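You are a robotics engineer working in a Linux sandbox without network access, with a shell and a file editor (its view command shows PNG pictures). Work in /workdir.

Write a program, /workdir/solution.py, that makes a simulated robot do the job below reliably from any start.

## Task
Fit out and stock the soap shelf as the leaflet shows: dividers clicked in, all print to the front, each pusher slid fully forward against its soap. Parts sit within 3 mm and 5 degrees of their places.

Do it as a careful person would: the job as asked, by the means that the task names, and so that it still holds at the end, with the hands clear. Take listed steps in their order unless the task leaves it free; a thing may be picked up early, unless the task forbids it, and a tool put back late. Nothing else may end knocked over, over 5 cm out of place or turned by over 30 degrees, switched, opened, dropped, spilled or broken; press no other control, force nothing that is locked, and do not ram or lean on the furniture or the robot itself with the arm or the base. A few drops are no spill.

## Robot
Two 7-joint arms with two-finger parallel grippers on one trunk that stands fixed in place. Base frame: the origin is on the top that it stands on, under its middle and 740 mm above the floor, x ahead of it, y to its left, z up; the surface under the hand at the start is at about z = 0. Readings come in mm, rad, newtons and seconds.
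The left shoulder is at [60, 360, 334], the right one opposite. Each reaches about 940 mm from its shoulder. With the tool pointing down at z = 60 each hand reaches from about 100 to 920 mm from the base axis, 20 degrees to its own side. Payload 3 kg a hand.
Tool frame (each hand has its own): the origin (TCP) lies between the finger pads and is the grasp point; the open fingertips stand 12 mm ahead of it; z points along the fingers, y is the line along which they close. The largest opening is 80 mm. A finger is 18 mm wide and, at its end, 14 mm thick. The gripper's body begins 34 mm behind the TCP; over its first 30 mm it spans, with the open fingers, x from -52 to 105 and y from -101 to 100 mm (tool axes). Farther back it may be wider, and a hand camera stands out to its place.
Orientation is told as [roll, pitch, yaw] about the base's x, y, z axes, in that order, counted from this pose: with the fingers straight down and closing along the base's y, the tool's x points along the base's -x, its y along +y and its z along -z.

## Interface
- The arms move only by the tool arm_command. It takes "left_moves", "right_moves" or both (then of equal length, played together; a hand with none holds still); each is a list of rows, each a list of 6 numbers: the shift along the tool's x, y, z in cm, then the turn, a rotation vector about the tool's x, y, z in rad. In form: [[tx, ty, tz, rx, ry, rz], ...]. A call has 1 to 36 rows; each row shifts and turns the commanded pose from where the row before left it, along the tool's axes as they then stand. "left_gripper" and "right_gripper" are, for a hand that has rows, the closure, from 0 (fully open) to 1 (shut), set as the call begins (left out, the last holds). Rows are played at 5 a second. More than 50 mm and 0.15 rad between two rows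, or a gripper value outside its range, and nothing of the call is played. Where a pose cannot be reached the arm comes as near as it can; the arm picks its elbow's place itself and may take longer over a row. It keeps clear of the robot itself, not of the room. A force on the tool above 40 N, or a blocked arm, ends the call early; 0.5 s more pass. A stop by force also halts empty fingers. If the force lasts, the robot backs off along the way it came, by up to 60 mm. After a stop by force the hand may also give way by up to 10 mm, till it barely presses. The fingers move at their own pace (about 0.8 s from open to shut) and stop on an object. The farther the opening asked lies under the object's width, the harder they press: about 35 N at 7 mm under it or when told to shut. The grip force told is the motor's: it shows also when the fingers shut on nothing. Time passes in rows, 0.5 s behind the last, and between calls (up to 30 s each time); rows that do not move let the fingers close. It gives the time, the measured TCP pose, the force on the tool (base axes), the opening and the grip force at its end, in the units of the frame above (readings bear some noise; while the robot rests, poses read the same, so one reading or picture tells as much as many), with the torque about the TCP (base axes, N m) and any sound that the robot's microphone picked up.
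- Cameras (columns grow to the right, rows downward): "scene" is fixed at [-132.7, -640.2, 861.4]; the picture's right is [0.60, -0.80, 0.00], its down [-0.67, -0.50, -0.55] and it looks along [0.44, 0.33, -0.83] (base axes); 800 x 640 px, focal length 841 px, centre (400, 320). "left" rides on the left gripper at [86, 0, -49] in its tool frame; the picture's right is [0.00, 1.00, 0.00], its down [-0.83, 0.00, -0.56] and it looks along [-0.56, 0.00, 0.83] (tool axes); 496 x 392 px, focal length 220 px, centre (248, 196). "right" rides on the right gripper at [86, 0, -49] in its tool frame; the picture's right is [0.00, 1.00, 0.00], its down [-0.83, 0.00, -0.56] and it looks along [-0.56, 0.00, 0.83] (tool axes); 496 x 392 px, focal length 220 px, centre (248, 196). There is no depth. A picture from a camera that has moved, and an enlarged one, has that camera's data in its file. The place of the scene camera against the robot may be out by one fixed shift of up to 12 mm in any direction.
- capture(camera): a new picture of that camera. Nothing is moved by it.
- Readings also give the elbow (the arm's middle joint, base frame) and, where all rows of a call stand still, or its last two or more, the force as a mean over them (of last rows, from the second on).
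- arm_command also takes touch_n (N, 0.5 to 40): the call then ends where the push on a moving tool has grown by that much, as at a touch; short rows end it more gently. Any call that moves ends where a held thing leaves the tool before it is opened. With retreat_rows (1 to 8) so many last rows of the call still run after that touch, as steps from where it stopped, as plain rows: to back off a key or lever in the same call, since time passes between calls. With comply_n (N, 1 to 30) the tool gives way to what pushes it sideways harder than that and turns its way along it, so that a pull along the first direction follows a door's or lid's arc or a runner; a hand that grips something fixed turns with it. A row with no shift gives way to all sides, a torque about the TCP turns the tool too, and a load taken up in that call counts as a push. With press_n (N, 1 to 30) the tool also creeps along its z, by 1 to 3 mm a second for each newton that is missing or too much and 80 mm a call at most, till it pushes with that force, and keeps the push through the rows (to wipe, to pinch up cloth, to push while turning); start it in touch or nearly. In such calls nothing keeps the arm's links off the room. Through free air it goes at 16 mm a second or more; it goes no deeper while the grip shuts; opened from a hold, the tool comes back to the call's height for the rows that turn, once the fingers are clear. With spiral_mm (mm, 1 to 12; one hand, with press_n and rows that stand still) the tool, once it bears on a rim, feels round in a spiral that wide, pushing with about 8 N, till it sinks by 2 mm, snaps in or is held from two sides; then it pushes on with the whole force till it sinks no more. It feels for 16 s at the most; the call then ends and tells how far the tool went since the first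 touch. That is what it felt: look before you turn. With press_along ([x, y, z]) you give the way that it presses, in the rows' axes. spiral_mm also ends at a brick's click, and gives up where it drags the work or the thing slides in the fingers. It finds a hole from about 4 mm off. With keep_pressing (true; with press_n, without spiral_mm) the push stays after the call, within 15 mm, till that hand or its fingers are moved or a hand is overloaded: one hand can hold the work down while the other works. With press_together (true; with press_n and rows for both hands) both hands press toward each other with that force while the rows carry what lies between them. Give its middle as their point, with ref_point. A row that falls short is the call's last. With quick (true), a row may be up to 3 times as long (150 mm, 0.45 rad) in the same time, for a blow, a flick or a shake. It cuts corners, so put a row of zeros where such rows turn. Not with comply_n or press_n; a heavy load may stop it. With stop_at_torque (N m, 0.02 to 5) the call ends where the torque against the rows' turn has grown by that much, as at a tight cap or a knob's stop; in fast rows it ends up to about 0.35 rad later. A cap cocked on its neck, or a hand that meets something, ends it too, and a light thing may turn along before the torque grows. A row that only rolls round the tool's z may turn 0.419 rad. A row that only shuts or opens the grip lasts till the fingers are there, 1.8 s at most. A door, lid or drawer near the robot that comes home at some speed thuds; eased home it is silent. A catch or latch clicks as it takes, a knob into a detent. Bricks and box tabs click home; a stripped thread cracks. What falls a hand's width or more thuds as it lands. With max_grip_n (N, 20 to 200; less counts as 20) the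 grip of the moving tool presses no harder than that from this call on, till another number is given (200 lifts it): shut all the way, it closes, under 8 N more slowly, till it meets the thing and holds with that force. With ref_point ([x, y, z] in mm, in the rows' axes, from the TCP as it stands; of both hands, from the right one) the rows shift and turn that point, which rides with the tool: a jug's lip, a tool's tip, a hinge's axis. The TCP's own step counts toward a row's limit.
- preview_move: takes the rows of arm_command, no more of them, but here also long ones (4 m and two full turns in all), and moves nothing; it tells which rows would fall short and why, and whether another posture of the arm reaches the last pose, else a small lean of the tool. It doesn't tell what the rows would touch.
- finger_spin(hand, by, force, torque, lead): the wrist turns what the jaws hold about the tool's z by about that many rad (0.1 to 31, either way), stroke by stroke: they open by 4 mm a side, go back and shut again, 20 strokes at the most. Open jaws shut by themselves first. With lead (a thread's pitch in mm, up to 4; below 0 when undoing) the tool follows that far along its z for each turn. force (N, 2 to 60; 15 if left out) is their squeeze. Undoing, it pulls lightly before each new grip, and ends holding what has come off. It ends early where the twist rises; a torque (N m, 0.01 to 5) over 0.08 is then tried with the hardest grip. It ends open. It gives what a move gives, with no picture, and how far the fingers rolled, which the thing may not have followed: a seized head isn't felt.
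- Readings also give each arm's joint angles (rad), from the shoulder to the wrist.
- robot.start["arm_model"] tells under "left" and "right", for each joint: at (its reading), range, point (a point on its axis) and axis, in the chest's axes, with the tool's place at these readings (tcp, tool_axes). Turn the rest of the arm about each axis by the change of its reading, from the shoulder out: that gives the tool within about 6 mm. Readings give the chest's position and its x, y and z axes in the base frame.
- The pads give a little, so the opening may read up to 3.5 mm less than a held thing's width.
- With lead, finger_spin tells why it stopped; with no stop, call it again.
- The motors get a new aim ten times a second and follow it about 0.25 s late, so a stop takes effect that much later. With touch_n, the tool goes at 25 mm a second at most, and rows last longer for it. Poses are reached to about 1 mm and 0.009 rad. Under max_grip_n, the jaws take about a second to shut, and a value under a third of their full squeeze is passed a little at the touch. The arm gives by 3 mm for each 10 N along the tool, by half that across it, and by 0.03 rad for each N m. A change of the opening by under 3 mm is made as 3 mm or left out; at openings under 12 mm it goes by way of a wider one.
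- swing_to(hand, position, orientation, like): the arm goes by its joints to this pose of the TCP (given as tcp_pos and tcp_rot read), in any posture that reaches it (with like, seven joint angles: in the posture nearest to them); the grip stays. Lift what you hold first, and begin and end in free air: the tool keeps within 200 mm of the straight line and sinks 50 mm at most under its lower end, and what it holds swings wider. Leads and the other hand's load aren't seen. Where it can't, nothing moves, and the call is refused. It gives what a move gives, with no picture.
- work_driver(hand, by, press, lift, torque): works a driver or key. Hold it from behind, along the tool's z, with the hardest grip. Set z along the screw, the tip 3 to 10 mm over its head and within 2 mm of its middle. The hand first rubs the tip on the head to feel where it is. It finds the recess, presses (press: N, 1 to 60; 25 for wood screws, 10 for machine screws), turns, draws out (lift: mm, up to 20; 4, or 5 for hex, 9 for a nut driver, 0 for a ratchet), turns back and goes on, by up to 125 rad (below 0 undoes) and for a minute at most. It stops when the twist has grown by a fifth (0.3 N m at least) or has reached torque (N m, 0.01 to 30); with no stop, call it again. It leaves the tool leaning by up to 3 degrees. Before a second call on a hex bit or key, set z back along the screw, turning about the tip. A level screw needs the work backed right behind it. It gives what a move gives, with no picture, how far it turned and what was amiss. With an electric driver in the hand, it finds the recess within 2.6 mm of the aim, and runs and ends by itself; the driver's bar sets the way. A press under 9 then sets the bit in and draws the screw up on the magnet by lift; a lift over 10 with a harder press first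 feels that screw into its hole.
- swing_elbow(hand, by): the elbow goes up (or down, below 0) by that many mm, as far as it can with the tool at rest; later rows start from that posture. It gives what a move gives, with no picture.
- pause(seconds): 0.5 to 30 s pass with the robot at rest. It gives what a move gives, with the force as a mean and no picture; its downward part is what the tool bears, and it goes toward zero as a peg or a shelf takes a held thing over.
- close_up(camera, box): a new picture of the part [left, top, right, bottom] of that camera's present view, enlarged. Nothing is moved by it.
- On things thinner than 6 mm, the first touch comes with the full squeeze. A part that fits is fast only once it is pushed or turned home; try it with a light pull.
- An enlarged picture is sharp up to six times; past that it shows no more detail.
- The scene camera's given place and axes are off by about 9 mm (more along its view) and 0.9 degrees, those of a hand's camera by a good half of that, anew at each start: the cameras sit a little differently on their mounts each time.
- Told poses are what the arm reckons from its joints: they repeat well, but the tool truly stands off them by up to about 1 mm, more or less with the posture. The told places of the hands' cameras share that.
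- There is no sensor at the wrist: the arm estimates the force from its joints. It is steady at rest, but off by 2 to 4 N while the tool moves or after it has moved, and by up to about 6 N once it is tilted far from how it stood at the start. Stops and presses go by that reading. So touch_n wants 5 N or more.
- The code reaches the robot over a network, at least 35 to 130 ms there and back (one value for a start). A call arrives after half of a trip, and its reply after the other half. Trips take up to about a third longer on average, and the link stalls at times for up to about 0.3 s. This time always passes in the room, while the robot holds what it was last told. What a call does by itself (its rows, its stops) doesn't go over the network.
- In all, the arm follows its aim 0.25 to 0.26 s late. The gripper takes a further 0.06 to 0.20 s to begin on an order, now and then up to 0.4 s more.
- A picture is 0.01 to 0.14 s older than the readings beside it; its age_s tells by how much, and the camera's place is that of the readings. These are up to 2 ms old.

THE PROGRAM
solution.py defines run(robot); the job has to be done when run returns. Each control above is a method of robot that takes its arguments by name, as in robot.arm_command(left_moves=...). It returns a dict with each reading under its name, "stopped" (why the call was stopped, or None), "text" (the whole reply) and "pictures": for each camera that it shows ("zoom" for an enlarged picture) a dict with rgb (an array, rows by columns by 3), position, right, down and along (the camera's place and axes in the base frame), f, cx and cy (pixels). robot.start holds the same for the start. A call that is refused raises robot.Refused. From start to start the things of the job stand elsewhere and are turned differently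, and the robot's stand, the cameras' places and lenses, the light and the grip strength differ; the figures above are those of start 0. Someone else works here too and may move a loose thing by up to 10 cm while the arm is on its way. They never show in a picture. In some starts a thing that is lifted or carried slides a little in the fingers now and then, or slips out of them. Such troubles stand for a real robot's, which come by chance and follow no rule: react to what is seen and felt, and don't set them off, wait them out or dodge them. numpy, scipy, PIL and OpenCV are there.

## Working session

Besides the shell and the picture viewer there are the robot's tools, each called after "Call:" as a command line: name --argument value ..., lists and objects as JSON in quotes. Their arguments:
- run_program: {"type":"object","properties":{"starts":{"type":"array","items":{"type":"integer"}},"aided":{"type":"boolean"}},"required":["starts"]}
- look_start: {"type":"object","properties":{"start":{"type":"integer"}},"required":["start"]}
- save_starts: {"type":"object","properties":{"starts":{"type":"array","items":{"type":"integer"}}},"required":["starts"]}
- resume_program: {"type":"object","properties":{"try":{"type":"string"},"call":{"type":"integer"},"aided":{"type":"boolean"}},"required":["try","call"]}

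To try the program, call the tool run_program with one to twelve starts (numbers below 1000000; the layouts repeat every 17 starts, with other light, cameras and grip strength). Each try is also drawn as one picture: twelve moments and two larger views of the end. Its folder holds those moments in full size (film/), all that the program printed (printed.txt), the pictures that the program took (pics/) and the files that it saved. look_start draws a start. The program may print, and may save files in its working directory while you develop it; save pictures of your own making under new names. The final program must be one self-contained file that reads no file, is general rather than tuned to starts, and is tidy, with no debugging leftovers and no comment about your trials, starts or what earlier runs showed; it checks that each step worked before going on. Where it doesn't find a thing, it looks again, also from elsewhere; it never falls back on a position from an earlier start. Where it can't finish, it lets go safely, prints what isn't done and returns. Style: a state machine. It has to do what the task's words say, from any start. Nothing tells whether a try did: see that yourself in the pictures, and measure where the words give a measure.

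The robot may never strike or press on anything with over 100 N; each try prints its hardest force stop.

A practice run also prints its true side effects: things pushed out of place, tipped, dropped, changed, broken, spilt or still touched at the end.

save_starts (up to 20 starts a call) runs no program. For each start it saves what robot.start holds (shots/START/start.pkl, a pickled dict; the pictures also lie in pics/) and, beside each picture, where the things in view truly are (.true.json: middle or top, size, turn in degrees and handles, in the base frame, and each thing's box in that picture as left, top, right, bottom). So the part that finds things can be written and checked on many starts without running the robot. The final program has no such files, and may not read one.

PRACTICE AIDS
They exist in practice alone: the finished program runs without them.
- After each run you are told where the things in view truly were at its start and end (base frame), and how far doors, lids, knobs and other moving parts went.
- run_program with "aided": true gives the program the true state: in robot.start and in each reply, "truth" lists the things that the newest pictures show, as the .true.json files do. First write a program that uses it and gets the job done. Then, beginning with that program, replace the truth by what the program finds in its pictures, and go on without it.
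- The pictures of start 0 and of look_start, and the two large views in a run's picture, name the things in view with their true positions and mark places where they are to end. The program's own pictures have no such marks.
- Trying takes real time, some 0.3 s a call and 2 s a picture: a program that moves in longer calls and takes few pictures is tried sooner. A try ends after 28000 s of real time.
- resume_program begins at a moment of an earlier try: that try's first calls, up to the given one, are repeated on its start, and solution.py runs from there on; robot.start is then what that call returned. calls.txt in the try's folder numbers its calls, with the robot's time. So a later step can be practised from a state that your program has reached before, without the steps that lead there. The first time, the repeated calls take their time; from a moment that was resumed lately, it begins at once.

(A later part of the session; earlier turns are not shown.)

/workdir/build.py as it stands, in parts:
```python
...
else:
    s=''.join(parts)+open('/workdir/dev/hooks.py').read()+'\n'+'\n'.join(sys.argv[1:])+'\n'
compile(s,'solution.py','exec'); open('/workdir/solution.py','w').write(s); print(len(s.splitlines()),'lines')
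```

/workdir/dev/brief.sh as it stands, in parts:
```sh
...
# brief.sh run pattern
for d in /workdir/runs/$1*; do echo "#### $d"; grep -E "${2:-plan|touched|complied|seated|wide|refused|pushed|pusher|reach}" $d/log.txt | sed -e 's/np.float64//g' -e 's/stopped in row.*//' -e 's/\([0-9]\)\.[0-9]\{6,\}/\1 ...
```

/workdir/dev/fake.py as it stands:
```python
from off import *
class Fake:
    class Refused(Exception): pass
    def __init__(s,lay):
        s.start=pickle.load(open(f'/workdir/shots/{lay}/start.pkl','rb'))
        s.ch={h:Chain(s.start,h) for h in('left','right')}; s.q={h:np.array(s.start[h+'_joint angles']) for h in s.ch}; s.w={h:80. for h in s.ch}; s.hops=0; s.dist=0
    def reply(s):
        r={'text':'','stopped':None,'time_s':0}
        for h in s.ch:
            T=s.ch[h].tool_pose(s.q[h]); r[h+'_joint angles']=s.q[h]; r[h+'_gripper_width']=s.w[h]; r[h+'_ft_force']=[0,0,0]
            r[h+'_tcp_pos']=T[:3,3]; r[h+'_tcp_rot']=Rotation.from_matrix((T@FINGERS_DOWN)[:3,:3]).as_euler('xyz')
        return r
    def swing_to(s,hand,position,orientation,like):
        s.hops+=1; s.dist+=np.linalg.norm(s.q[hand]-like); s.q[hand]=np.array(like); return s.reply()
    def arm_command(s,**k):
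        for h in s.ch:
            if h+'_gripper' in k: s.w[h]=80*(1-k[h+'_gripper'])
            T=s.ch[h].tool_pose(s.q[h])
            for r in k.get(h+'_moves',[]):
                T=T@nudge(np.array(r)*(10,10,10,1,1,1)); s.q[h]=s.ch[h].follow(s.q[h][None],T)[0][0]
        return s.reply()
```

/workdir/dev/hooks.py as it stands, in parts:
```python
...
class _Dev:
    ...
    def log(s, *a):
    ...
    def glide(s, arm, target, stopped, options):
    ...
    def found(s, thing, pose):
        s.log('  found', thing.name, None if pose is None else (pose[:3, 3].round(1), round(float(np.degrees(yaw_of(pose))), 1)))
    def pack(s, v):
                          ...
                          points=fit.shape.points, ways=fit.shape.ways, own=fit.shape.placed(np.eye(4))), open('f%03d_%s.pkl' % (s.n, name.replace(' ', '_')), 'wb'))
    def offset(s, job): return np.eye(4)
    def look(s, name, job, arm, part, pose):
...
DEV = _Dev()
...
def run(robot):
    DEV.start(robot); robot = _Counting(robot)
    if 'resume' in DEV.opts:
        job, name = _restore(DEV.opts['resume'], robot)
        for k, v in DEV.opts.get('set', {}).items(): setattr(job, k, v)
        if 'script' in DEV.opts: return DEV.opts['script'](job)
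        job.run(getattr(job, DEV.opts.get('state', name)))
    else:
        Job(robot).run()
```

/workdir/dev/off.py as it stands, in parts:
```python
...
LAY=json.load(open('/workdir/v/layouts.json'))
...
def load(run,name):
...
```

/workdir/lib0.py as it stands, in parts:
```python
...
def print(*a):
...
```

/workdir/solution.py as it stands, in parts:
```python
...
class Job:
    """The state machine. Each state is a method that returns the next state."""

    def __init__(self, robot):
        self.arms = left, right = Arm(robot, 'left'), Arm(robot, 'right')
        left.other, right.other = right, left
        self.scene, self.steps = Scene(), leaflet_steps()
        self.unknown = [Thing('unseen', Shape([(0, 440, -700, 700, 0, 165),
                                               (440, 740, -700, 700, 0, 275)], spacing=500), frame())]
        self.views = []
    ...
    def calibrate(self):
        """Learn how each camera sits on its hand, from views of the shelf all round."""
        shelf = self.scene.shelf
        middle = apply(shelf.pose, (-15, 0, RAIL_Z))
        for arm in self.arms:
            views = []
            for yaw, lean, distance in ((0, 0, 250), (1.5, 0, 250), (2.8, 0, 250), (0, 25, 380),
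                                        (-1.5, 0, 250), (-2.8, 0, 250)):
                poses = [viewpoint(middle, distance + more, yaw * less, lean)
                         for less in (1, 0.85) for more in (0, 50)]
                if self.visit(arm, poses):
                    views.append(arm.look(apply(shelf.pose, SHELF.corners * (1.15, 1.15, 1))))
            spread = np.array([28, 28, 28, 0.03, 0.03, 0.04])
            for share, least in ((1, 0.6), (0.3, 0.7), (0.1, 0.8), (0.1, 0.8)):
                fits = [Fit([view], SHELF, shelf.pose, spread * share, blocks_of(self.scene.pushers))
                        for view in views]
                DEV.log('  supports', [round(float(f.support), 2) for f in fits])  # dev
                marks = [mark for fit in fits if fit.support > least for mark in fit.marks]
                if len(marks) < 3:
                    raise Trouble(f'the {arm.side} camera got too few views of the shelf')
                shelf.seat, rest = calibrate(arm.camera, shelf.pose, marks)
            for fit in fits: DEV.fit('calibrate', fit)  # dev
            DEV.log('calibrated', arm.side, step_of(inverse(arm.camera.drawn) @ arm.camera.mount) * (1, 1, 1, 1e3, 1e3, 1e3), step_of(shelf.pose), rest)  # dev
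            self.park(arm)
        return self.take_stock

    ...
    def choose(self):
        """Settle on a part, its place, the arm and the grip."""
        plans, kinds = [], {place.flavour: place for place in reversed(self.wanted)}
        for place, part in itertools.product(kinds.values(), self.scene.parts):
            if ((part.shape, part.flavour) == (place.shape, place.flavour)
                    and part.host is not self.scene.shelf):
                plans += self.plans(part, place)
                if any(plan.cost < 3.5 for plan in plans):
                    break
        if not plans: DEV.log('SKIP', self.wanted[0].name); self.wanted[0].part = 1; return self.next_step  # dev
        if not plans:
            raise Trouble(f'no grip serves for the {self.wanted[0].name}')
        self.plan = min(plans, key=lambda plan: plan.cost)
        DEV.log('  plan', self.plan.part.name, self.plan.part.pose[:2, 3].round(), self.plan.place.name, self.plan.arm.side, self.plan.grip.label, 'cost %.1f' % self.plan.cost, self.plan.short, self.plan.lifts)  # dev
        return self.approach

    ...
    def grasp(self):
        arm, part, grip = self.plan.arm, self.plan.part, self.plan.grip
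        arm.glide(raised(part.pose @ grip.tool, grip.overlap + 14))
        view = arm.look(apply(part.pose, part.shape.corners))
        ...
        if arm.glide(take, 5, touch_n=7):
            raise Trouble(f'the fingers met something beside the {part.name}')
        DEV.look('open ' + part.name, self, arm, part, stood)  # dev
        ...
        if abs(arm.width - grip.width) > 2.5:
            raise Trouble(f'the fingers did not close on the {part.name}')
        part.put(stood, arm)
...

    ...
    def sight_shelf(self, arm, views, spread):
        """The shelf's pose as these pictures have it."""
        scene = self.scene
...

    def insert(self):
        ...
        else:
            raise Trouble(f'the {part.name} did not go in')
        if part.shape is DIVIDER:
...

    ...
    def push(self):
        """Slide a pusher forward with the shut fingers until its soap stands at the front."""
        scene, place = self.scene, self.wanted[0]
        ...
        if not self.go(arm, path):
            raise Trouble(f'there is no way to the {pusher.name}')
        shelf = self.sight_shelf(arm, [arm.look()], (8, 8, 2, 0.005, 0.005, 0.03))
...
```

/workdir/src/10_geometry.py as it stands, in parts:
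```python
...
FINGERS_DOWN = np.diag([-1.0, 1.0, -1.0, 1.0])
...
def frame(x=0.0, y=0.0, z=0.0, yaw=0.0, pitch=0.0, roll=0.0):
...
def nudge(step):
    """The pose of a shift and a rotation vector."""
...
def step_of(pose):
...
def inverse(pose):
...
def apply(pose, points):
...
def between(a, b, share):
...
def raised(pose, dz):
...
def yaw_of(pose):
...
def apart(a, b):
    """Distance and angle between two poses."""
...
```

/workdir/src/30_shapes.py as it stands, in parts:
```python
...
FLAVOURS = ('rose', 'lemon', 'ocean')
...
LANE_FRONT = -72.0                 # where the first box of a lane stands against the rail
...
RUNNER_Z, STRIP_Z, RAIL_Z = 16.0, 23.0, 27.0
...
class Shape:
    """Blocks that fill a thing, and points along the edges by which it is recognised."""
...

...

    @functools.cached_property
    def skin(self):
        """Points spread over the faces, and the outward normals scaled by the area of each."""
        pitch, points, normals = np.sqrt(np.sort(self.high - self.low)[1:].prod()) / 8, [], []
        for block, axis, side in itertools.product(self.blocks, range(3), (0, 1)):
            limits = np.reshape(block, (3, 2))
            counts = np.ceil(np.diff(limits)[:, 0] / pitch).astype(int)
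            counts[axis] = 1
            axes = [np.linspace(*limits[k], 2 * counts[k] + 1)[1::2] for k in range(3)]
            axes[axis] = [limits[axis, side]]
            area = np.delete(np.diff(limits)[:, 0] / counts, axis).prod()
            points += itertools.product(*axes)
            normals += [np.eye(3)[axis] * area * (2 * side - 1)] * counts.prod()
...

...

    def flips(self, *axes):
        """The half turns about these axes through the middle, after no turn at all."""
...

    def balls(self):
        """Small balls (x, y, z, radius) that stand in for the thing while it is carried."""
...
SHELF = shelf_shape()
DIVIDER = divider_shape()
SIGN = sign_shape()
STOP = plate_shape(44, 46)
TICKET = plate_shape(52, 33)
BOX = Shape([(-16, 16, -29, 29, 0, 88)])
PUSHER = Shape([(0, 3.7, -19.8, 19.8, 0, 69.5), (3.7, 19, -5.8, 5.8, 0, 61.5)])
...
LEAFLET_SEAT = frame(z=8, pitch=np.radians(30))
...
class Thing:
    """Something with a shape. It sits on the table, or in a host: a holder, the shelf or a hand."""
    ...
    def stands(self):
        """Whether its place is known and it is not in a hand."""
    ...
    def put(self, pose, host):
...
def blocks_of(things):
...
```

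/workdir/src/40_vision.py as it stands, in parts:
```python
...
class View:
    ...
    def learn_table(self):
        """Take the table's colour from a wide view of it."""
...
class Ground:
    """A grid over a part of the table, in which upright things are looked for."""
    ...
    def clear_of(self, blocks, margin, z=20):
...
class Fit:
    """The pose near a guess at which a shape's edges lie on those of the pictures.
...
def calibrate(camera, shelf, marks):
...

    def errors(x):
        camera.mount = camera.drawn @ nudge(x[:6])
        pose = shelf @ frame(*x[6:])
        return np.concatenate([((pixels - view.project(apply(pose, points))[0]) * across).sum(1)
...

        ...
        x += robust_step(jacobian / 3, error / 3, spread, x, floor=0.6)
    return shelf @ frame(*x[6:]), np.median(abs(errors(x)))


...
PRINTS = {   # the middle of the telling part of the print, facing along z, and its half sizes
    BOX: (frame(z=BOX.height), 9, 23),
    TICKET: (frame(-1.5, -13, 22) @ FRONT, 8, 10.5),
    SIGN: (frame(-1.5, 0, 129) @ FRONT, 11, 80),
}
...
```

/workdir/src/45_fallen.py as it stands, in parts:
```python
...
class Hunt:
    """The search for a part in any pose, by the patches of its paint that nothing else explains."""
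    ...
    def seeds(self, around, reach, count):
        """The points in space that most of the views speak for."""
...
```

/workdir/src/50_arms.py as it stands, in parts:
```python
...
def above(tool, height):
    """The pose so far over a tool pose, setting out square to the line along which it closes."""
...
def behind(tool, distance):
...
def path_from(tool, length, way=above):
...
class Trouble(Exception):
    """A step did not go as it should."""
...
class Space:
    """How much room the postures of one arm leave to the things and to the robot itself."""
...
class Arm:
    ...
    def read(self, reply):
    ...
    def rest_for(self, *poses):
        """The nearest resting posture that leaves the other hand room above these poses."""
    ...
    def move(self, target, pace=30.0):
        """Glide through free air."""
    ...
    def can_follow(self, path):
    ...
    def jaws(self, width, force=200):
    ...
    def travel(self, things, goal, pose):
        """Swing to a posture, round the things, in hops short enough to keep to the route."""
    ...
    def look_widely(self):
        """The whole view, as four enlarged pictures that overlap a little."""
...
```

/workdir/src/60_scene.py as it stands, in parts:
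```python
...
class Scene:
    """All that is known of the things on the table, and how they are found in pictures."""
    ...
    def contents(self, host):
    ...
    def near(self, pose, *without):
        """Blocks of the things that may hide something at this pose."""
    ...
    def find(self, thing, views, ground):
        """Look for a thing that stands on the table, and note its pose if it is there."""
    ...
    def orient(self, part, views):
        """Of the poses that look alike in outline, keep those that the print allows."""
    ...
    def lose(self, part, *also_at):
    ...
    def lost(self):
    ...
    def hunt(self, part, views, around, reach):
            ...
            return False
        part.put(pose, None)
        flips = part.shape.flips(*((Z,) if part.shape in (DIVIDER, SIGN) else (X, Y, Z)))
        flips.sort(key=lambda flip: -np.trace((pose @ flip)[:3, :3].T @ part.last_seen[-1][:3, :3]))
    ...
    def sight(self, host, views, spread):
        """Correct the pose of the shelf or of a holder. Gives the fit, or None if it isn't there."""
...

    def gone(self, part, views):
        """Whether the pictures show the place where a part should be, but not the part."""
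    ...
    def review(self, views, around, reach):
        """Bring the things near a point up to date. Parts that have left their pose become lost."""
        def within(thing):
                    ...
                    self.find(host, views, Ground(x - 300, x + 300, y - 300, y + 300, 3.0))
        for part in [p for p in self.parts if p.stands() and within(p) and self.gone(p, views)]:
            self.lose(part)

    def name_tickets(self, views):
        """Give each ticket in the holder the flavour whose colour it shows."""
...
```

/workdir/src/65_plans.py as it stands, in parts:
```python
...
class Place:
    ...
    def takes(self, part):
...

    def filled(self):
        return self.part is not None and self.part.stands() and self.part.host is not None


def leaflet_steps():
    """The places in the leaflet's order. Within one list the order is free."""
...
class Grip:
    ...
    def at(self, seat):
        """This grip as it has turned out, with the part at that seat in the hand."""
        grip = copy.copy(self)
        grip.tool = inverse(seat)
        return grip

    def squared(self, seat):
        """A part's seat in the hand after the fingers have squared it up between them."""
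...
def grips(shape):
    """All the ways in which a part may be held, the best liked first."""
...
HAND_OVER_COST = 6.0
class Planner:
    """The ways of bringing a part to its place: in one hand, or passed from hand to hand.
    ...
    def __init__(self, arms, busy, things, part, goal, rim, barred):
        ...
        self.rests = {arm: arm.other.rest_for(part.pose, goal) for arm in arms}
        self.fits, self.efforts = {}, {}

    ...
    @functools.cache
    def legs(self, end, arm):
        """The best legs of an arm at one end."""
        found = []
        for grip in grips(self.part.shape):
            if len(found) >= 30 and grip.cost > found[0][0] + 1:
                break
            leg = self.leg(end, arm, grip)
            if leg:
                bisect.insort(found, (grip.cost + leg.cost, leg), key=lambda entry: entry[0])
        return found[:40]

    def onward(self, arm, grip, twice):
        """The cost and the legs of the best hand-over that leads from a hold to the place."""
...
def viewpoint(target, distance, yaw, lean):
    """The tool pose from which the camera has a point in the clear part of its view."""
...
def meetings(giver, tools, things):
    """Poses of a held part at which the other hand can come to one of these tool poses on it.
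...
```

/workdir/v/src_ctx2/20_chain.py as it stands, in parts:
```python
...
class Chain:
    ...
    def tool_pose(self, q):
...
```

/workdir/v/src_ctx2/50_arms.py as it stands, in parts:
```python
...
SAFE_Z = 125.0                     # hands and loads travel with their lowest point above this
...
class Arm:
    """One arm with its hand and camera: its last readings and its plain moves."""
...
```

View /workdir/start0/pics/000_scene.png

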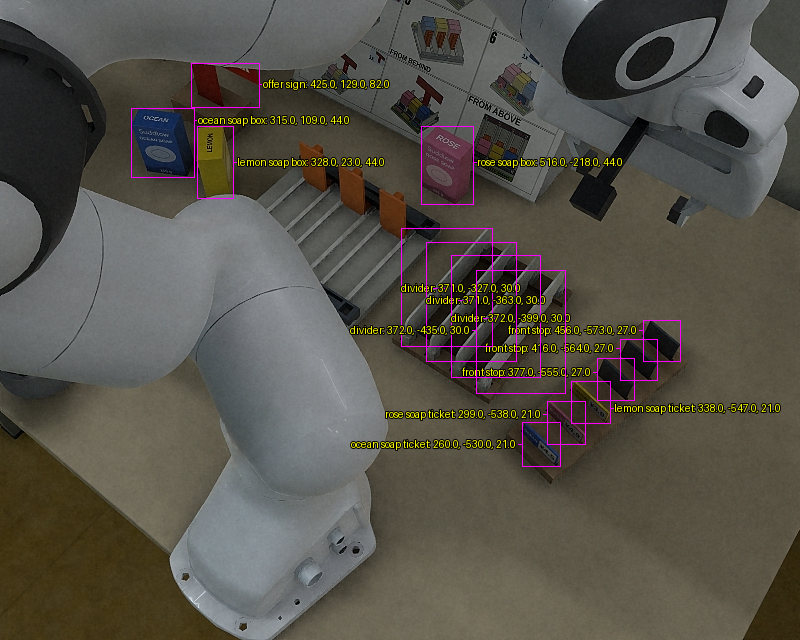

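```bash
cd /workdir && cat > src/68_crew.py <<'EOF'


# ------------------------------------------------------------------------ both arms together

OUTLOOKS = (((430, 390, 0.6), (430, 100, 0.6)), ((400, 480, 0.2), (330, 200, 0.15)),
            ((260, 330, -0.1), (540, 20, 0.75)))


def unseen(x0, x1, y0, y1, height):
    return Thing('unseen', Shape([(x0, x1, y0, y1, 0, height)], spacing=500), frame())


class Crew:
    """The two arms among the things: how they get about, meet and look round."""

    def __init__(self, robot):
        self.arms = left, right = Arm(robot, 'left'), Arm(robot, 'right')
        left.other, right.other = right, left
        self.scene = Scene()
        self.unseen = [unseen(0, 440, -700, 700, 165), unseen(440, 740, -700, 700, 275)]

    def obstacles(self, *without):
        return self.scene.things(*without) + self.unseen

    def go(self, arm, path):
        """Bring the tool to the end of a path, in a posture from which rows can follow it back."""
        things = self.obstacles()
        postures, costs = Space(arm, things, arm.balls()).postures(path)
        costs = costs + 0.4 * np.linalg.norm(postures - arm.q, axis=1)
        for _ in range(4):
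            if np.isfinite(costs).any():
                q = postures[costs.argmin()]
                if arm.travel(things, q, path[-1]) and (len(path) == 1 or arm.can_follow(path[-2::-1])):
                    return True
                costs[abs(postures - q).max(1) < 0.3] = np.inf
        return False

    def park(self, arm, *busy_at):
        rest = arm.rest_for(*busy_at)
        if abs(arm.q - rest).max() > 0.2:
            if not arm.travel(self.obstacles(), rest, arm.chain.tool_pose(rest)):
                raise Trouble(f'the {arm.side} arm finds no way to its rest')

    def visit(self, arm, poses):
        """Go to the first of these poses that the arm reaches with ease."""
        space = Space(arm, self.obstacles(), arm.balls())
        return any((space.postures([pose])[1] < 2.5).any() and self.go(arm, [pose]) for pose in poses)

    def back_off(self):
        """Take the hands apart if they are together, and up if they are among the things."""
        for arm in sorted(self.arms, key=lambda arm: arm.load is not None):
            if not arm.load and apart(arm.pose, arm.other.pose)[0] < 190:
                arm.glide(behind(arm.pose, 90), 15)
            lowest = Space(arm, self.obstacles(), arm.balls()).lowest(arm.q[None])[0]
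            if lowest < SAFE_Z - 15:
                arm.glide(above(arm.pose, min(30, SAFE_Z - lowest)), 8)
                arm.glide(raised(arm.pose, max(0, SAFE_Z - lowest - 30)), 20)

    def meet(self, giver, tools):
        """Hold the load out, and bring the other hand behind one of these tool poses on it."""
        for q, pose, tool in meetings(giver, tools, self.obstacles())[:4]:
            self.park(giver.other, pose)
            if (giver.travel(self.obstacles(), q, pose)
                    and self.go(giver.other, path_from(giver.load.pose @ tool, 110, behind))):
                return True
        return False

    def look_over(self, outlooks):
        """Views of the whole table."""
        views = []
        for arm in sorted(self.arms, key=lambda arm: -arm.outward * arm.pose[1, 3]):
            self.park(arm)
        for arm in (arm for arm in self.arms if not arm.load):
            for x, y, pitch in outlooks:
                if self.go(arm, [frame(x, y * arm.outward, 480, pitch=pitch) @ FINGERS_DOWN]):
                    views += arm.look_widely()
            if arm.camera.table is None:
                arm.look().learn_table()
            self.park(arm)
        return views

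    def look_round(self, point, distance, corners=None):
        """Views of a point from all sides, whole or enlarged to some corners."""
        views, yaws = [], [2.4, 0.8, -0.8, -2.4]
        for arm in sorted(self.arms, key=lambda arm: -arm.outward * point[1]):
            if not arm.load and len(views) < 3:
                self.park(arm.other, frame(*point))
                for yaw in sorted(yaws, key=lambda yaw: yaw * np.sign(yaw_of(arm.pose @ FINGERS_DOWN)),
                                  reverse=True):
                    poses = [viewpoint(point, distance + more, yaw + swerve, lean)
                             for lean in (-15, 0, 20) for more in (0, 70) for swerve in (0, 0.4, -0.4)]
                    if self.visit(arm, poses):
                        views.append(arm.look(corners))
                        yaws.remove(yaw)
        DEV.views('round%04d' % DEV.count, views)  # dev
        return views
EOF
cat > src/70_job.py <<'EOF'


# ----------------------------------------------------------------------------------- the job

WHOLE_TABLE = (0, 720, -720, 720, 3.0)
SEARCH = ((0, 0), (0, 1.6), (0, -1.6), (1.6, 0), (-1.6, 0), (0, 3.4), (0, -3.4), (3.4, 0), (-3.4, 0))
MOST_TROUBLES = 30


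class Stuck(Exception):
    """The job cannot be finished."""


class Job(Crew):
    """The state machine. Each state is a method that returns the next state."""

    def __init__(self, robot):
        super().__init__(robot)
        self.refused, self.steps = robot.Refused, leaflet_steps()
        self.outlooks, self.views, self.calibrated = list(OUTLOOKS), [], []
        self.wanted, self.barred = [], collections.defaultdict(set)
        self.part = self.place = self.leg = self.busy = None
        self.troubles, self.inspections = 0, 0

    def run(self, state):
        while state:
            DEV.state(self, state)  # dev
            try:
                state = state()
            except (Trouble, self.refused) as why:
                DEV.log('TROUBLE', why)  # dev
                self.troubles += 1
                print(f'{why}; trying again')
                state = self.recover if self.troubles < MOST_TROUBLES else self.give_up
            except Stuck as why:
                DEV.log('STUCK', why)  # dev
                print(why)
                state = self.give_up

    # ---- finding the things

    def survey(self):
        """Look over the table, each time from new points."""
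        if not self.outlooks:
            raise Stuck('not all the things of the job are to be seen')
        if not self.views:
            for arm in self.arms:
                arm.glide(raised(arm.pose, 400 - arm.pose[2, 3]))
        self.views += self.look_over(self.outlooks.pop(0))
        if not all(thing.stands() or self.scene.find(thing, self.views, Ground(*WHOLE_TABLE))
                   for thing in (self.scene.shelf, self.scene.leaflet)):
            return self.survey
        self.unseen = [unseen(0, 740, -700, 700, 165)]
        return self.calibrate

    def calibrate(self):
        """Learn how each camera sits on its hand, from views of the shelf all round."""
        shelf = self.scene.shelf
        middle = apply(shelf.pose, (-15, 0, RAIL_Z))
        for arm in (arm for arm in self.arms if arm not in self.calibrated):
            views = []
            for yaw, lean, distance in ((0, 0, 250), (1.5, 0, 250), (2.8, 0, 250), (0, 25, 380),
                                        (-1.5, 0, 250), (-2.8, 0, 250)):
                if self.visit(arm, [viewpoint(middle, distance + more, yaw * less, lean)
                                    for less in (1, 0.85) for more in (0, 50)]):
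                    views.append(arm.look(shelf.corners(18)))
            self.park(arm)
            if not self.scene.calibrate(arm.camera, views):
                shelf.seat, self.views = None, []
                return self.survey
            self.calibrated.append(arm)
        return self.take_stock

    def take_stock(self):
        scene, ground = self.scene, Ground(*WHOLE_TABLE)
        scene.find(scene.leaflet, self.views, ground)
        if not all([thing.stands() or scene.find(thing, self.views, ground)
                    for thing in (scene.stand, scene.rack, scene.holder, *scene.boxes)]):
            return self.survey
        scene.name_tickets(self.views)
        DEV.scene(self)  # dev
        self.unseen, self.outlooks, self.views = [], None, []
        return self.next_step

    def search(self):
        """Find a part that has fallen or been moved, and see what else has changed there."""
        scene, part = self.scene, self.scene.lost()[0]
        for point, reach in self.likely_spots(part):
            x, y = point[:2]
            self.unseen = [unseen(x - 150, x + 150, y - 150, y + 150, 150)]
            views = self.look_round(point * (1, 1, 0), 330)
            if scene.hunt(part, views, point, reach):
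                scene.review(views, point, reach)
                scene.lose(part)
                pose = part.last_seen[0]
                corners = apply(pose, part.shape.middle) + 25 * np.sign(part.shape.corners - part.shape.middle)
                corners = np.r_[apply(pose, part.shape.corners * 1.3), corners]
                middle = apply(pose, part.shape.middle)
                if scene.hunt(part, self.look_round(middle, 270, corners), middle, 40):
                    self.unseen, self.barred[part] = [], set()
                    self.note_if_placed(part)
                    return self.next_step
        raise Stuck(f'the {part.name} is not to be found')

    def likely_spots(self, part):
        yield apply(part.last_seen[0], part.shape.middle), 230
        for outlooks in OUTLOOKS[:2]:
            hunt = Hunt(self.look_over(outlooks), part, self.scene.things())
            for seed in hunt.seeds(np.array([200.0, 0, 0]), 700, 3):
                yield seed, 120

    def note_if_placed(self, part):
        """A part that has come to stand in an empty place of its own may stay there."""
        for place in itertools.chain(*self.steps):
            distance, angle = apart(self.scene.shelf.pose @ place.seat, part.pose)
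            if (place.takes(part) and not place.filled() and part.shape is not DIVIDER
                    and len(part.flips) == 1 and distance < 2.5 and angle < 0.07):
                place.fill(part, self.scene.shelf)

    # ---- choosing what to do

    def next_step(self):
        if self.scene.lost():
            return self.search
        for step in self.steps:
            self.wanted = [place for place in step if not place.filled()]
            if self.wanted:
                return self.push if self.wanted[0].shape is PUSHER else self.choose
        return self.inspect

    def planner(self, part, place):
        return Planner(self.arms, self.busy, self.obstacles(part), part,
                       self.scene.shelf.pose @ place.seat, place.rim, self.barred[part])

    def choose(self):
        """Settle on a part, its place, the arm and the grip. What has fallen comes first."""
        free = [part for part in self.scene.parts if part.host is not self.scene.shelf]
        firsts = {place.flavour: place for place in reversed(self.wanted)}.values()
        fallen = [part for part in free if part.last_seen]
        for parts, places in ((fallen, self.wanted), (free, firsts), (free, self.wanted)):
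            planners = [(self.planner(part, place), place)
                        for place, part in itertools.product(places, parts) if place.takes(part)]
            best = np.inf, None, None, None
            for way, good_enough in ((Planner.direct, 0), (Planner.relayed, HAND_OVER_COST + 5)):
                for planner, place in planners:
                    if best[0] > good_enough + 3.5:
                        best = min(best, (*way(planner), planner.part, place), key=lambda plan: plan[0])
            if best[1]:
                _, (self.leg, *_), self.part, self.place = best
                DEV.log('  plan', self.part.name, self.part.pose[:2, 3].round(), self.place.name, 'cost %.1f' % best[0], [(l.arm.side, l.grip.label, l.short, round(l.lift)) for l in best[1]])  # dev
                return self.approach
        if any(self.barred.values()):
            self.barred.clear()
            raise Trouble(f'no grip has served for the {self.wanted[0].name}')
        raise Stuck(f'no grip serves for the {self.wanted[0].name}')

    # ---- taking a part

    def approach(self):
        """Go above the part and see whether it is still where it was."""
        scene, part, (_, arm, grip, opening, _, lift) = self.scene, self.part, self.leg
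        self.busy, planned = arm, part.pose
        self.park(arm.other, planned, scene.shelf.pose @ self.place.seat)
        arm.jaws(opening)
        if not self.go(arm, path_from(planned @ grip.tool, lift)):
            self.barred[part].add(('take', arm, grip.kind))
            return self.choose
        if part.host:
            seen = scene.sight(part.host, [arm.look(part.host.corners(10))], (10, 10, 1, 0, 0, 0.06))
        else:
            seen = scene.sight_part(part, [arm.look(part.corners(16))], 10, 0.2)
        if not seen:
            raise Trouble(f'the {part.name} is not where it was')
        distance, angle = apart(planned, part.pose)
        return self.choose if distance > 12 or angle > 0.2 else self.grasp

    def grasp(self):
        scene, part, (_, arm, grip, opening, _, lift) = self.scene, self.part, self.leg
        self.barred[part].add(('take', arm, grip.kind))
        arm.move(above(part.pose @ grip.tool, grip.overlap + 14))
        pose = scene.pose_of(part, [arm.look(part.corners(1))], 3, 0.04)
        if pose is None:
            raise Trouble(f'the {part.name} is not where it was')
        take = pose @ grip.tool
        arm.move(above(take, grip.overlap + 5))
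        if grip.pinch:
            arm.glide(above(take, -3), 2, touch_n=7)
        elif arm.glide(take, 5, touch_n=7):
            raise Trouble(f'the fingers met something beside the {part.name}')
        if not self.close_on(arm, grip, pose):
            arm.jaws(opening)
            scene.lose(part)
            raise Trouble(f'the fingers did not close on the {part.name}')
        self.barred[part].clear()
        part.last_seen, start = [pose], arm.pose
        arm.move(above(start, 30), 8)
        arm.move(above(start, lift), 20)
        return self.hold

    def close_on(self, arm, grip, pose):
        """Shut the fingers on the part, and tell whether they have it."""
        arm.jaws(0, grip.force)
        DEV.log('   closed', arm.width, arm.force, step_of(inverse(grip.tool) @ inverse(pose) @ arm.pose))  # dev
        if abs(arm.width - grip.width) > 2.5:
            return False
        self.part.seat, self.part.host = grip.squared(inverse(arm.pose) @ pose), arm
        arm.load, arm.grip, self.busy = self.part, grip, arm
        return True

    # ---- with the part in a hand

    def hold(self):
        """See how the part sits in the hand, and find the way on from there."""
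        arm, part = self.busy, self.part
        self.scene.sight_load(part, [arm.look(part.corners(8))], first=True)
        if len(part.flips) > 1:
            return self.show
        distance, angle = apart(arm.grip.tool, inverse(part.seat))
        grip = arm.grip if distance < 3 and angle < 0.06 else arm.grip.at(part.seat)
        planner = self.planner(part, self.place)
        self.leg = planner.leg('give', arm, grip)
        if self.leg:
            return self.carry
        for twice in (False, True):
            legs = planner.onward(arm, grip, twice)[1]
            if legs:
                self.leg = legs[0]
                self.barred[part].add(('pass', grip.kind, self.leg.grip.kind))
                DEV.log('  onward', [(l.arm.side, l.grip.label, l.short, round(l.lift)) for l in legs])  # dev
                return self.hand_over
        self.set_down(arm)
        raise Trouble(f'the {part.name} cannot be put in as it is held')

    def show(self):
        """Let the other camera see on which side the print is."""
        arm, part = self.busy, self.part
        doubts = len(part.flips)
        face = PRINTS[part.shape][0]
        if self.meet(arm, [face @ viewpoint(np.zeros(3), 170, yaw, 0) for yaw in np.arange(8) * np.pi / 4]):
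            views = [arm.other.look(part.corners(10))]
            self.scene.sight_load(part, views, first=True)
            self.park(arm.other, arm.pose)
        if len(part.flips) == doubts:
            part.flips = part.flips[:1]
        return self.hold

    def hand_over(self):
        """Pass the part to the other hand, which takes it as it has to be put in."""
        giver, part, (_, taker, grip, *_) = self.busy, self.part, self.leg
        taker.jaws(grip.wide)
        if not self.meet(giver, [grip.tool]):
            return self.hold
        pose = part.pose
        for back, shift in ((60, 8), (grip.overlap + 8, 3)):
            pose = self.scene.pose_in_air(part, pose, [taker.look(part.corners(8))], shift)
            taker.move(behind(pose @ grip.tool, back), 15)
        if taker.glide(pose @ grip.tool, 5, touch_n=7):
            raise Trouble(f'the {taker.side} hand met something beside the {part.name}')
        if not self.close_on(taker, grip, pose):
            taker.jaws(grip.wide)
            raise Trouble(f'the {taker.side} hand did not close on the {part.name}')
        giver.load = None
        giver.jaws(giver.grip.loose)
        giver.glide(behind(giver.pose, 90), 15)
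        self.park(giver, taker.pose, self.scene.shelf.pose @ self.place.seat)
        return self.hold

    def set_down(self, arm):
        """Lower the load onto a free spot of the table, and let go of it."""
        part, ground = arm.load, Ground(180, 560, -560, 560, 40.0)
        spots = ground.xy[ground.clear_of(blocks_of(self.obstacles()), part.shape.high.max() / 2 + 70, 5)]
        for x, y in sorted(spots, key=lambda spot: np.linalg.norm(spot - arm.pose[:2, 3]))[:12]:
            tool = frame(x, y, 0, yaw_of(arm.pose @ FINGERS_DOWN)) @ FINGERS_DOWN
            tool = raised(tool, -min(part.shape.foot(tool @ part.seat), -12))
            self.park(arm.other, tool)
            if self.go(arm, path_from(tool, SAFE_Z)):
                arm.move(raised(tool, 15))
                break
        arm.glide(raised(arm.pose, -5 - part.shape.foot(part.pose)), 5, touch_n=7)
        self.scene.lose(part)
        arm.load = None
        arm.jaws(arm.grip.wide)

    # ---- putting it into the shelf

    def carry(self):
        arm, part = self.busy, self.part
        goal = self.scene.shelf.pose @ self.place.seat
        self.park(arm.other, part.pose, goal)
        if self.go(arm, path_from(goal @ inverse(part.seat), self.leg.lift)):
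            return self.insert
        self.barred[part].add(('give', arm, self.leg.grip.kind))
        return self.hold

    def shelf_seen(self, views, spread):
        """The shelf's pose as these pictures have it."""
        fit = self.scene.sight(self.scene.shelf, views, spread)
        if not fit:
            raise Trouble('the shelf is not where it was')
        return fit.pose

    def insert(self):
        """Line the part up over its place and feel it in, trying a little to each side if need be."""
        arm, part, place, short = self.busy, self.part, self.place, self.leg.short
        depth = place.rim - place.seat[2, 3]
        goal = self.shelf_seen([arm.look(self.scene.shelf.corners(0))],
                               (8, 8, 2, 0.005, 0.005, 0.03)) @ place.seat
        self.scene.sight_load(part, [arm.look(part.corners(8))])
        arm.move(goal @ frame(z=depth + 10) @ inverse(part.seat), 15)
        views = [arm.look(), arm.look(part.corners(8))]
        goal = self.shelf_seen(views, (2, 2, 2, 0.005, 0.005, 0.01)) @ place.seat
        self.scene.sight_load(part, views[1:])

        def height():
            return (inverse(goal) @ part.pose)[2, 3]

        def sink(by, pace, **options):
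            return arm.glide(raised(arm.pose, -by), pace, **options)

        enough = max(short + 1, depth - 5)
        for dx, dy in SEARCH:
            for over in (5, 3, 1.5):
                arm.glide(goal @ frame(dx, dy, depth + over) @ inverse(part.seat), 3)
            sink(height() - (short or -3), 4 if part.shape is BOX else 2, touch_n=7)
            DEV.log('   touched', part.name, (dx, dy), (inverse(goal) @ part.pose)[:3, 3], depth)  # dev
            if height() > enough and part.shape is not BOX:
                sink(7, 1, touch_n=20 if part.shape is DIVIDER else 13, comply_n=1)
                DEV.log('   complied', (inverse(goal) @ part.pose)[:3, 3])  # dev
            if height() < enough:
                break
            arm.glide(raised(arm.pose, 8), 4)
        else:
            raise Trouble(f'the {part.name} did not go in')
        if part.shape is DIVIDER:
            sink(height() + 14, 1.5, touch_n=27)
        elif height() > short + 1:
            sink(height() - (short or -3), 2, touch_n=10)
        DEV.log('   seated', (inverse(goal) @ part.pose)[:3, 3], DEV.text[:40])  # dev
        return self.release

    def release(self):
        arm, part, scene = self.busy, self.part, self.scene
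        arm.load, part.last_seen = None, []
        self.place.fill(part, scene.shelf)
        arm.jaws(self.leg.opening)
        start = arm.pose
        arm.move(above(start, 30), 10)
        arm.glide(above(start, self.leg.lift - 10))
        views = [arm.look(part.corners(3))]
        fit = Fit(views, part.shape, part.pose, (3, 3, 6, 0.04, 0.04, 0.04), scene.near(part.pose, part))
        DEV.fit('placed ' + part.name, fit)  # dev
        return self.next_step

    # ---- the pushers

    def push(self):
        """Slide a pusher forward with the shut fingers until its soap stands at the front."""
        scene, place = self.scene, self.wanted[0]
        pusher = next(pusher for pusher in scene.pushers if place.takes(pusher))
        ways = []
        for arm, yaw in itertools.product(self.arms, (0, np.pi)):
            behind_it = frame(PUSHER.high[0] + 9, 0, 77 - RUNNER_Z, yaw) @ FINGERS_DOWN
            start, end = pusher.pose @ frame(5) @ behind_it, scene.shelf.pose @ place.seat @ behind_it
            path = [between(end, start, share) for share in (0, 0.33, 0.66)] + path_from(start, 65)
            space = Space(arm, self.obstacles(), arm.balls(0), arm.other.rest_for(start, end))
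            cost = space.postures(path)[1].min(initial=np.inf) + 0.4 * (arm is not self.busy)
            ways.append((cost, arm, behind_it, path))
        for _, arm, behind_it, path in sorted(ways, key=lambda way: way[0]):
            self.busy = arm
            self.park(arm.other, path[0], path[-1])
            arm.jaws(0)
            if self.go(arm, path):
                break
        else:
            raise Trouble(f'there is no way to the {pusher.name}')
        shelf = self.shelf_seen([arm.look()], (8, 8, 2, 0.005, 0.005, 0.03))
        start = shelf @ pusher.seat @ frame(5) @ behind_it
        arm.move(raised(start, 20))
        if arm.glide(start, 5, touch_n=7):
            raise Trouble(f'the fingers met something behind the {pusher.name}')
        end = shelf @ place.seat @ frame(-3) @ behind_it
        for _ in range(6):
            stopped = arm.glide(end, 4, touch_n=6)
            DEV.log('   pushed', (inverse(shelf @ place.seat @ behind_it) @ arm.pose)[:3, 3], arm.force)  # dev
            if not stopped or apart(arm.pose, end)[0] < 6:
                break
        reached = arm.pose
        arm.glide(shelf @ frame(4) @ inverse(shelf) @ arm.pose)
        arm.glide(raised(arm.pose, 70))
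        for box in scene.contents(scene.shelf):
            if box.shape is BOX and box.flavour == place.flavour:
                box.seat[0, 3] = LANE_FRONT + (16 if box.seat[0, 3] < -30 else 48)
        place.fill(pusher, scene.shelf)
        shelf = self.shelf_seen([arm.look()], (8, 8, 2, 0.005, 0.005, 0.03))
        left = (inverse(shelf @ place.seat) @ reached @ inverse(behind_it))[0, 3]
        DEV.log('   pusher left', left)  # dev
        if left > 2:
            pusher.seat = frame(left) @ place.seat
            raise Trouble(f'the {pusher.name} is not fully forward')
        return self.next_step

    # ---- the end, and troubles

    def inspect(self):
        """Look at the finished shelf from all sides."""
        self.inspections += 1
        middle = self.scene.shelf.middle()
        self.scene.review(self.look_round(middle, 380, self.scene.shelf.corners(50)), middle, 150)
        if self.scene.lost() and self.inspections < 3:
            return self.next_step
        return self.finish

    def recover(self):
        """Get clear, see how things stand where the trouble was, and go on from there."""
        for arm in self.arms:
            if arm.load and arm.width < 0.4 * arm.grip.width:
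                self.scene.lose(arm.load, *arm.load.last_seen)
                arm.load = None
        self.back_off()
        if self.outlooks is not None:
            return self.survey
        if not self.scene.lost():
            point = self.busy.pose[:3, 3] * (1, 1, 0)
            self.scene.review(self.look_round(point, 330), point, 230)
        return self.hold if self.busy.load else self.next_step

    def give_up(self):
        """Let go safely of what is held."""
        try:
            for arm in self.arms:
                if arm.load:
                    self.set_down(arm)
            self.back_off()
        except (Trouble, self.refused) as why:
            print(why)
        return self.finish

    def finish(self):
        try:
            for arm in self.arms:
                self.park(arm)
        except (Trouble, self.refused) as why:
            print(why)
        missing = [place.name for place in itertools.chain(*self.steps) if not place.filled()]
        print('Not done: ' + ', '.join(missing) if missing else 'The shelf is fitted out and stocked.')
EOF
cat > src/90_run.py <<'EOF'


def run(robot):
    job = Job(robot)
    job.run(job.survey)
EOF
python3 - <<'EOF'
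import re
def sub(f,a,b,n=1):
    s=open(f).read(); assert s.count(a)>=1,(f,a); open(f,'w').write(s.replace(a,b) if n==0 else s.replace(a,b,n))
sub('src/65_plans.py','''    def filled(self):
        return self.part is not None and self.part.stands() and self.part.host is not None
''','''    def fill(self, part, shelf):
        self.part, part.seat, part.host = part, self.seat, shelf

    def filled(self):
        return self.part is not None and self.part.seat is self.seat
''')
sub('src/65_plans.py','''        grip.tool = inverse(seat)
''','''        grip.tool, grip.kind = inverse(seat), ('as it is', *self.kind)
''')
sub('src/65_plans.py','''    @functools.cache
    def legs(self, end, arm):
        """The best legs of an arm at one end."""
        found = []
        for grip in grips(self.part.shape):
            if len(found) >= 30 and grip.cost > found[0][0] + 1:
                break
            leg = self.leg(end, arm, grip)
            if leg:
                bisect.insort(found, (grip.cost + leg.cost, leg), key=lambda entry: entry[0])
        return found[:40]
''','''    def legs(self, end, arm):
        """The best legs of an arm at one end."""
        if (end, arm) not in self.best_legs:
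            found = self.best_legs[end, arm] = []
            for grip in grips(self.part.shape):
                if len(found) >= 30 and grip.cost > found[0][0] + 1:
                    break
                leg = self.leg(end, arm, grip)
                if leg:
                    bisect.insort(found, (grip.cost + leg.cost, leg), key=lambda entry: entry[0])
        return self.best_legs[end, arm][:40]
''')
sub('src/65_plans.py','self.fits, self.efforts = {}, {}','self.fits, self.efforts, self.best_legs = {}, {}, {}')
sub('src/30_shapes.py','''    def flips(self, *axes):''','''    def levelled(self, pose):
        """The pose with a nearly level face made level, and on the table if it is nearly there."""
        up = max((*pose[:3, :3].T, *-pose[:3, :3].T), key=lambda axis: axis[2])
        if up[2] > 0.998:
            middle = apply(pose, self.middle)
            pose = frame(*middle) @ nudge(np.r_[0, 0, 0, np.cross(up, Z)]) @ frame(*-middle) @ pose
        foot = self.foot(pose)
        return raised(pose, -foot) if foot < 2 else pose

    def flips(self, *axes):''')
sub('src/60_scene.py','''    def gone(self, part, views):''','''    def pose_of(self, part, views, shift, turn_by):
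        """The pose near the known one at which a resting part is seen; None if it isn't there."""
        vertical = abs(part.pose[2, :3])
        spread = np.r_[shift + (1 - shift) * vertical, 0.03 + (turn_by - 0.03) * vertical]
        fit = Fit(views, part.shape, part.pose, spread, self.near(part.pose, part), part.shape.middle)
        DEV.fit('resting ' + part.name, fit)  # dev
        return part.shape.levelled(fit.pose) if fit.support > 0.5 else None

    def sight_part(self, part, views, shift, turn_by):
        """Correct the pose of a part that rests by itself, and tell whether it is there."""
        pose = self.pose_of(part, views, shift, turn_by)
        if pose is not None:
            part.put(pose, None)
            self.orient(part, views)
        return pose is not None

    def pose_in_air(self, part, guess, views, shift):
        """The pose of a held part as the other hand's camera sees it."""
        fit = Fit(views, part.shape, guess, np.repeat((shift, shift / 50), 3),
                  self.near(guess, part), part.shape.middle)
        DEV.fit('offered ' + part.name, fit)  # dev
        if fit.support < 0.5:
            raise Trouble(f'the {part.name} is not seen in the hand')
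        return fit.pose

    def sight_load(self, part, views, first=False):
        """Correct the seat of a part in the hand, between whose fingers it may have slid."""
        closing = abs(part.seat[1, :3])
        still, slid = (Fit(views, part.shape, part.pose,
                           np.r_[0.7 + shift * (1 - closing), 0.015 + tilt * closing],
                           self.near(part.pose, part), inverse(part.seat)[:3, 3])
                       for shift, tilt in ((1.5, 0), (12, 0.3)))
        DEV.held(part)  # dev
        DEV.fit('held ' + part.name, still)  # dev
        if slid.support > still.support + 0.05 or still.support < 0.6: DEV.fit('wide ' + part.name, slid)  # dev
        if slid.support > max(0.75, still.support + 0.2):
            DEV.log('   SLID')  # dev
            part.put(slid.pose, part.host)
        elif first and part.shape in (BOX, STOP, TICKET) and still.support > 0.7:
            part.put(still.pose, part.host)
        self.orient(part, views)

    def calibrate(self, camera, views):
        """Settle a camera's seat and the shelf's pose on views of it; tell whether they were enough."""
        spread = np.array([28, 28, 28, 0.03, 0.03, 0.04])
        for share, least in ((1, 0.6), (0.3, 0.7), (0.1, 0.8), (0.1, 0.8)):
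            fits = [Fit([view], SHELF, self.shelf.pose, spread * share, blocks_of(self.pushers))
                    for view in views]
            DEV.log('  supports', [round(float(f.support), 2) for f in fits])  # dev
            marks = [mark for fit in fits if fit.support > least for mark in fit.marks]
            if len(marks) < 3:
                return False
            self.shelf.seat = calibrate(camera, self.shelf.pose, marks)
        DEV.log('calibrated', step_of(inverse(camera.drawn) @ camera.mount) * (1, 1, 1, 1e3, 1e3, 1e3), step_of(self.shelf.pose))  # dev
        return True

    def gone(self, part, views):''')
sub('src/40_vision.py','''    return shelf @ frame(*x[6:]), np.median(abs(errors(x)))''','''    camera.mount = camera.drawn @ nudge(x[:6])
    return shelf @ frame(*x[6:])''')
sub('src/60_scene.py','''        for part in [p for p in self.parts if p.stands() and within(p) and self.gone(p, views)]:
            self.lose(part)''','''        loose = [p for p in self.parts if p.stands() and (p.shape, p.host) != (DIVIDER, self.shelf)]
        for part in [part for part in loose if within(part) and self.gone(part, views)]:
            self.lose(part)''')
sub('src/60_scene.py','''        part.put(pose, None)
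        flips =''','''        pose = part.shape.levelled(pose)
        part.put(pose, None)
        flips =''')
sub('dev/hooks.py','''    def offset(s, job)''','''    def true_of(s, part):
        kind = {DIVIDER: 'divider', STOP: 'front stop', SIGN: 'sign', BOX: '%s soap box' % part.flavour, TICKET: '%s soap ticket' % part.flavour}[part.shape]
        c = [t for t in s.truth or [] if kind in t['name'] and 'centre' in t]
        return min(c, key=lambda t: np.linalg.norm(t['centre'] - part.middle())) if c else None
    def held(s, part):
        t = s.true_of(part)
        if t:
            d = (t['centre'] - part.middle()) @ part.pose[:3, :3]
            s.log('   TRUE', part.name, 'd', d.round(1), 'tilt', t['tilt'], 'believed %.1f' % np.degrees(np.arccos(min(1, part.pose[2, 2]))), 'OFF' if np.linalg.norm(d) > 2.5 else '')
    def offset(s, job)''')
sub('dev/hooks.py','''        Job(robot).run()''','''        job = Job(robot); job.run(job.survey)''')
sub('dev/hooks.py','''        s.log('  found', thing.name,''','''        if pose is not None and thing.shape in (DIVIDER, STOP, SIGN, BOX, TICKET) and thing.seat is not None: s.held(thing)
        s.log('  found', thing.name,''')
sub('dev/fake.py','''    def swing_to''','''    def preview_move(s,**k): return {'text':'every row is in reach'}
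    def swing_to''')
EOF
cat > dev/t9.py <<'EOF'
from fake import *
DEV.quiet=True
def setup(lay):
    job=Job(Fake(lay)); sc=job.scene; T=LAY[str(lay)]['things']
    P=lambda t: frame(*t['centre'][:2],0,np.radians(t['yaw']+90))
    c=np.array([(350,-150),(350,-50),(350,-150),(350,-150),(300,-200),(350,150),(300,-200),(350,-150),(350,-50),(350,150),(350,50),(350,-50),(350,-150),(350,50),(350,50),(350,0),(350,150)][lay])
    sc.shelf.seat=frame(*c)
    L=[(562,-123,1.7),(544,-42,.7),(500,-202,5),(526,-276,0),(502,-177,-2.6),(506,39,0),(465,-329,-1.5),(515,-306,1.7),(548,-47,-1),(506,92,-3),(558,61,-1.5),(528,-116,0),(517,-227,-10),(492,-97,-3),(545,-41,-.6),(507,-89,-5),(544,58,2.3)][lay]
    sc.leaflet.seat=frame(L[0],L[1],0,np.radians(L[2]))@LEAFLET_SEAT
    sc.stand.seat=P([t for t in T if 'sign' in t['name']][0])
    d=max([t for t in T if t['name']=='divider'],key=lambda t:t['centre'][1]); sc.rack.seat=P(d)@frame(y=-54)
    sc.holder.seat=P([t for t in T if t['name']=='ocean soap ticket'][0])@frame(100)
    for f in FLAVOURS:
        for b,t in zip([b for b in sc.boxes if b.flavour==f],[t for t in T if t['name']==f+' soap box']): b.seat=P(t)
    for p,f in zip([p for p in sc.parts if p.shape is TICKET],('ocean','rose','lemon')): p.flavour=f; p.name=f+' ticket'
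    for a in job.arms: a.glide(raised(a.pose,400-a.pose[2,3]))
    for arm in sorted(job.arms, key=lambda a: -a.outward * a.pose[1, 3]): job.park(arm)
    job.unseen=[]; job.outlooks=None
    return job
def blind(job):
    """perfect senses"""
    sc=job.scene
    for a in job.arms:
        a.look=lambda *x,**k: None
    sc.sight=lambda h,*a: type('F',(),{'pose':h.pose}); sc.sight_part=lambda *a: True; sc.pose_of=lambda p,*a: p.pose
    sc.sight_load=lambda *a,**k: None; sc.pose_in_air=lambda p,g,*a: g
    def close_on(arm,grip,pose,old=job.close_on):
        arm.robot.stop_at=grip.width; r=old(arm,grip,pose); arm.robot.stop_at=0; return r
    job.close_on=close_on
def one(job,out):
    """one part, from choose to release"""
    sc=job.scene; st=job.choose; trail=[]; t0=time.time()
    try:
        for n in range(40):
            if st==job.insert: break
            nx=st()
            if nx==job.grasp or nx==job.hand_over or nx==job.insert: trail.append('%s %s %.1f%s%s'%(job.leg.arm.side[0],job.leg.grip.label,job.leg.cost,' s%d'%job.leg.short if job.leg.short else '',' low%d'%job.leg.lift if 0<job.leg.lift<100 else ''))
            elif (st,nx) in ((job.approach,job.choose),(job.carry,job.hold),(job.hand_over,job.hold)) and not (st==job.hand_over and job.busy is job.leg.arm): trail.append('NOWAY '+st.__name__)
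            st=nx
        arm=job.busy; arm.load=None; job.place.fill(job.part,sc.shelf); job.part.last_seen=[]; arm.jaws(job.leg.opening)
        if len(trail)>2 or job.leg.grip.cost+job.leg.cost>6 or 'low' in str(trail) or time.time()-t0>15: out.append('%s: %s %.0fs'%(job.part.name,trail,time.time()-t0))
        return True
    except (Trouble,Stuck) as e:
        pl=job.wanted[0]; p=next(p for p in sc.parts if pl.takes(p) and p.host is not sc.shelf); out.append('FAIL %s %s %s %.0fs'%(e,trail,None if p.seat is None else p.pose[:2,3],time.time()-t0)); pl.fill(p,sc.shelf)
        for a in job.arms: a.load=None
        job.back_off()
        return False
def pushed(job):
    sc=job.scene
    for pl in job.wanted: pl.fill(next(p for p in sc.pushers if pl.takes(p)),sc.shelf)
    for b in sc.boxes: b.seat[0,3]=LANE_FRONT + (16 if b.seat[0, 3] < -30 else 48)
if __name__=='__main__':
  for lay in map(int,sys.argv[1:]):
    job=setup(lay); blind(job); t0=time.time(); out=[]
    while True:
        st=job.next_step()
        if st==job.inspect: break
        if st==job.push: pushed(job); continue
        one(job,out)
    print(lay,'%.0fs hops %d'%(time.time()-t0,job.arms[0].robot.hops),'\n    '.join(['']+out),flush=True)
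EOF
python3 - <<'EOF'
s=open('/workdir/dev/fake.py').read()
s=s.replace("s.w[h]=80*(1-k[h+'_gripper'])","s.w[h]=max(s.stop_at,80*(1-k[h+'_gripper']))").replace("class Fake:\n","class Fake:\n    stop_at=0\n")
open('/workdir/dev/fake.py','w').write(s)
EOF
python3 build.py && cd dev && export OMP_NUM_THREADS=1 OPENBLAS_NUM_THREADS=1 && (timeout 500 python3 t9.py 0 > /tmp/a.txt 2>&1 & timeout 500 python3 t9.py 13 > /tmp/b.txt 2>&1; wait; cat /tmp/a.txt /tmp/b.txt)
```

```text
2448 lines
0 40s hops 112 
    rose soap: ['r Z/x o17 l-12 a0 2.2 low50', 'r Z/x o17 l-12 a0 0.8'] 2s
    FAIL no grip serves for the lemon ticket [] [ 338.25 -546.63] 13s
13 53s hops 102 
    FAIL no grip serves for the lemon ticket [] [ 324.78 -347.11] 23s
```

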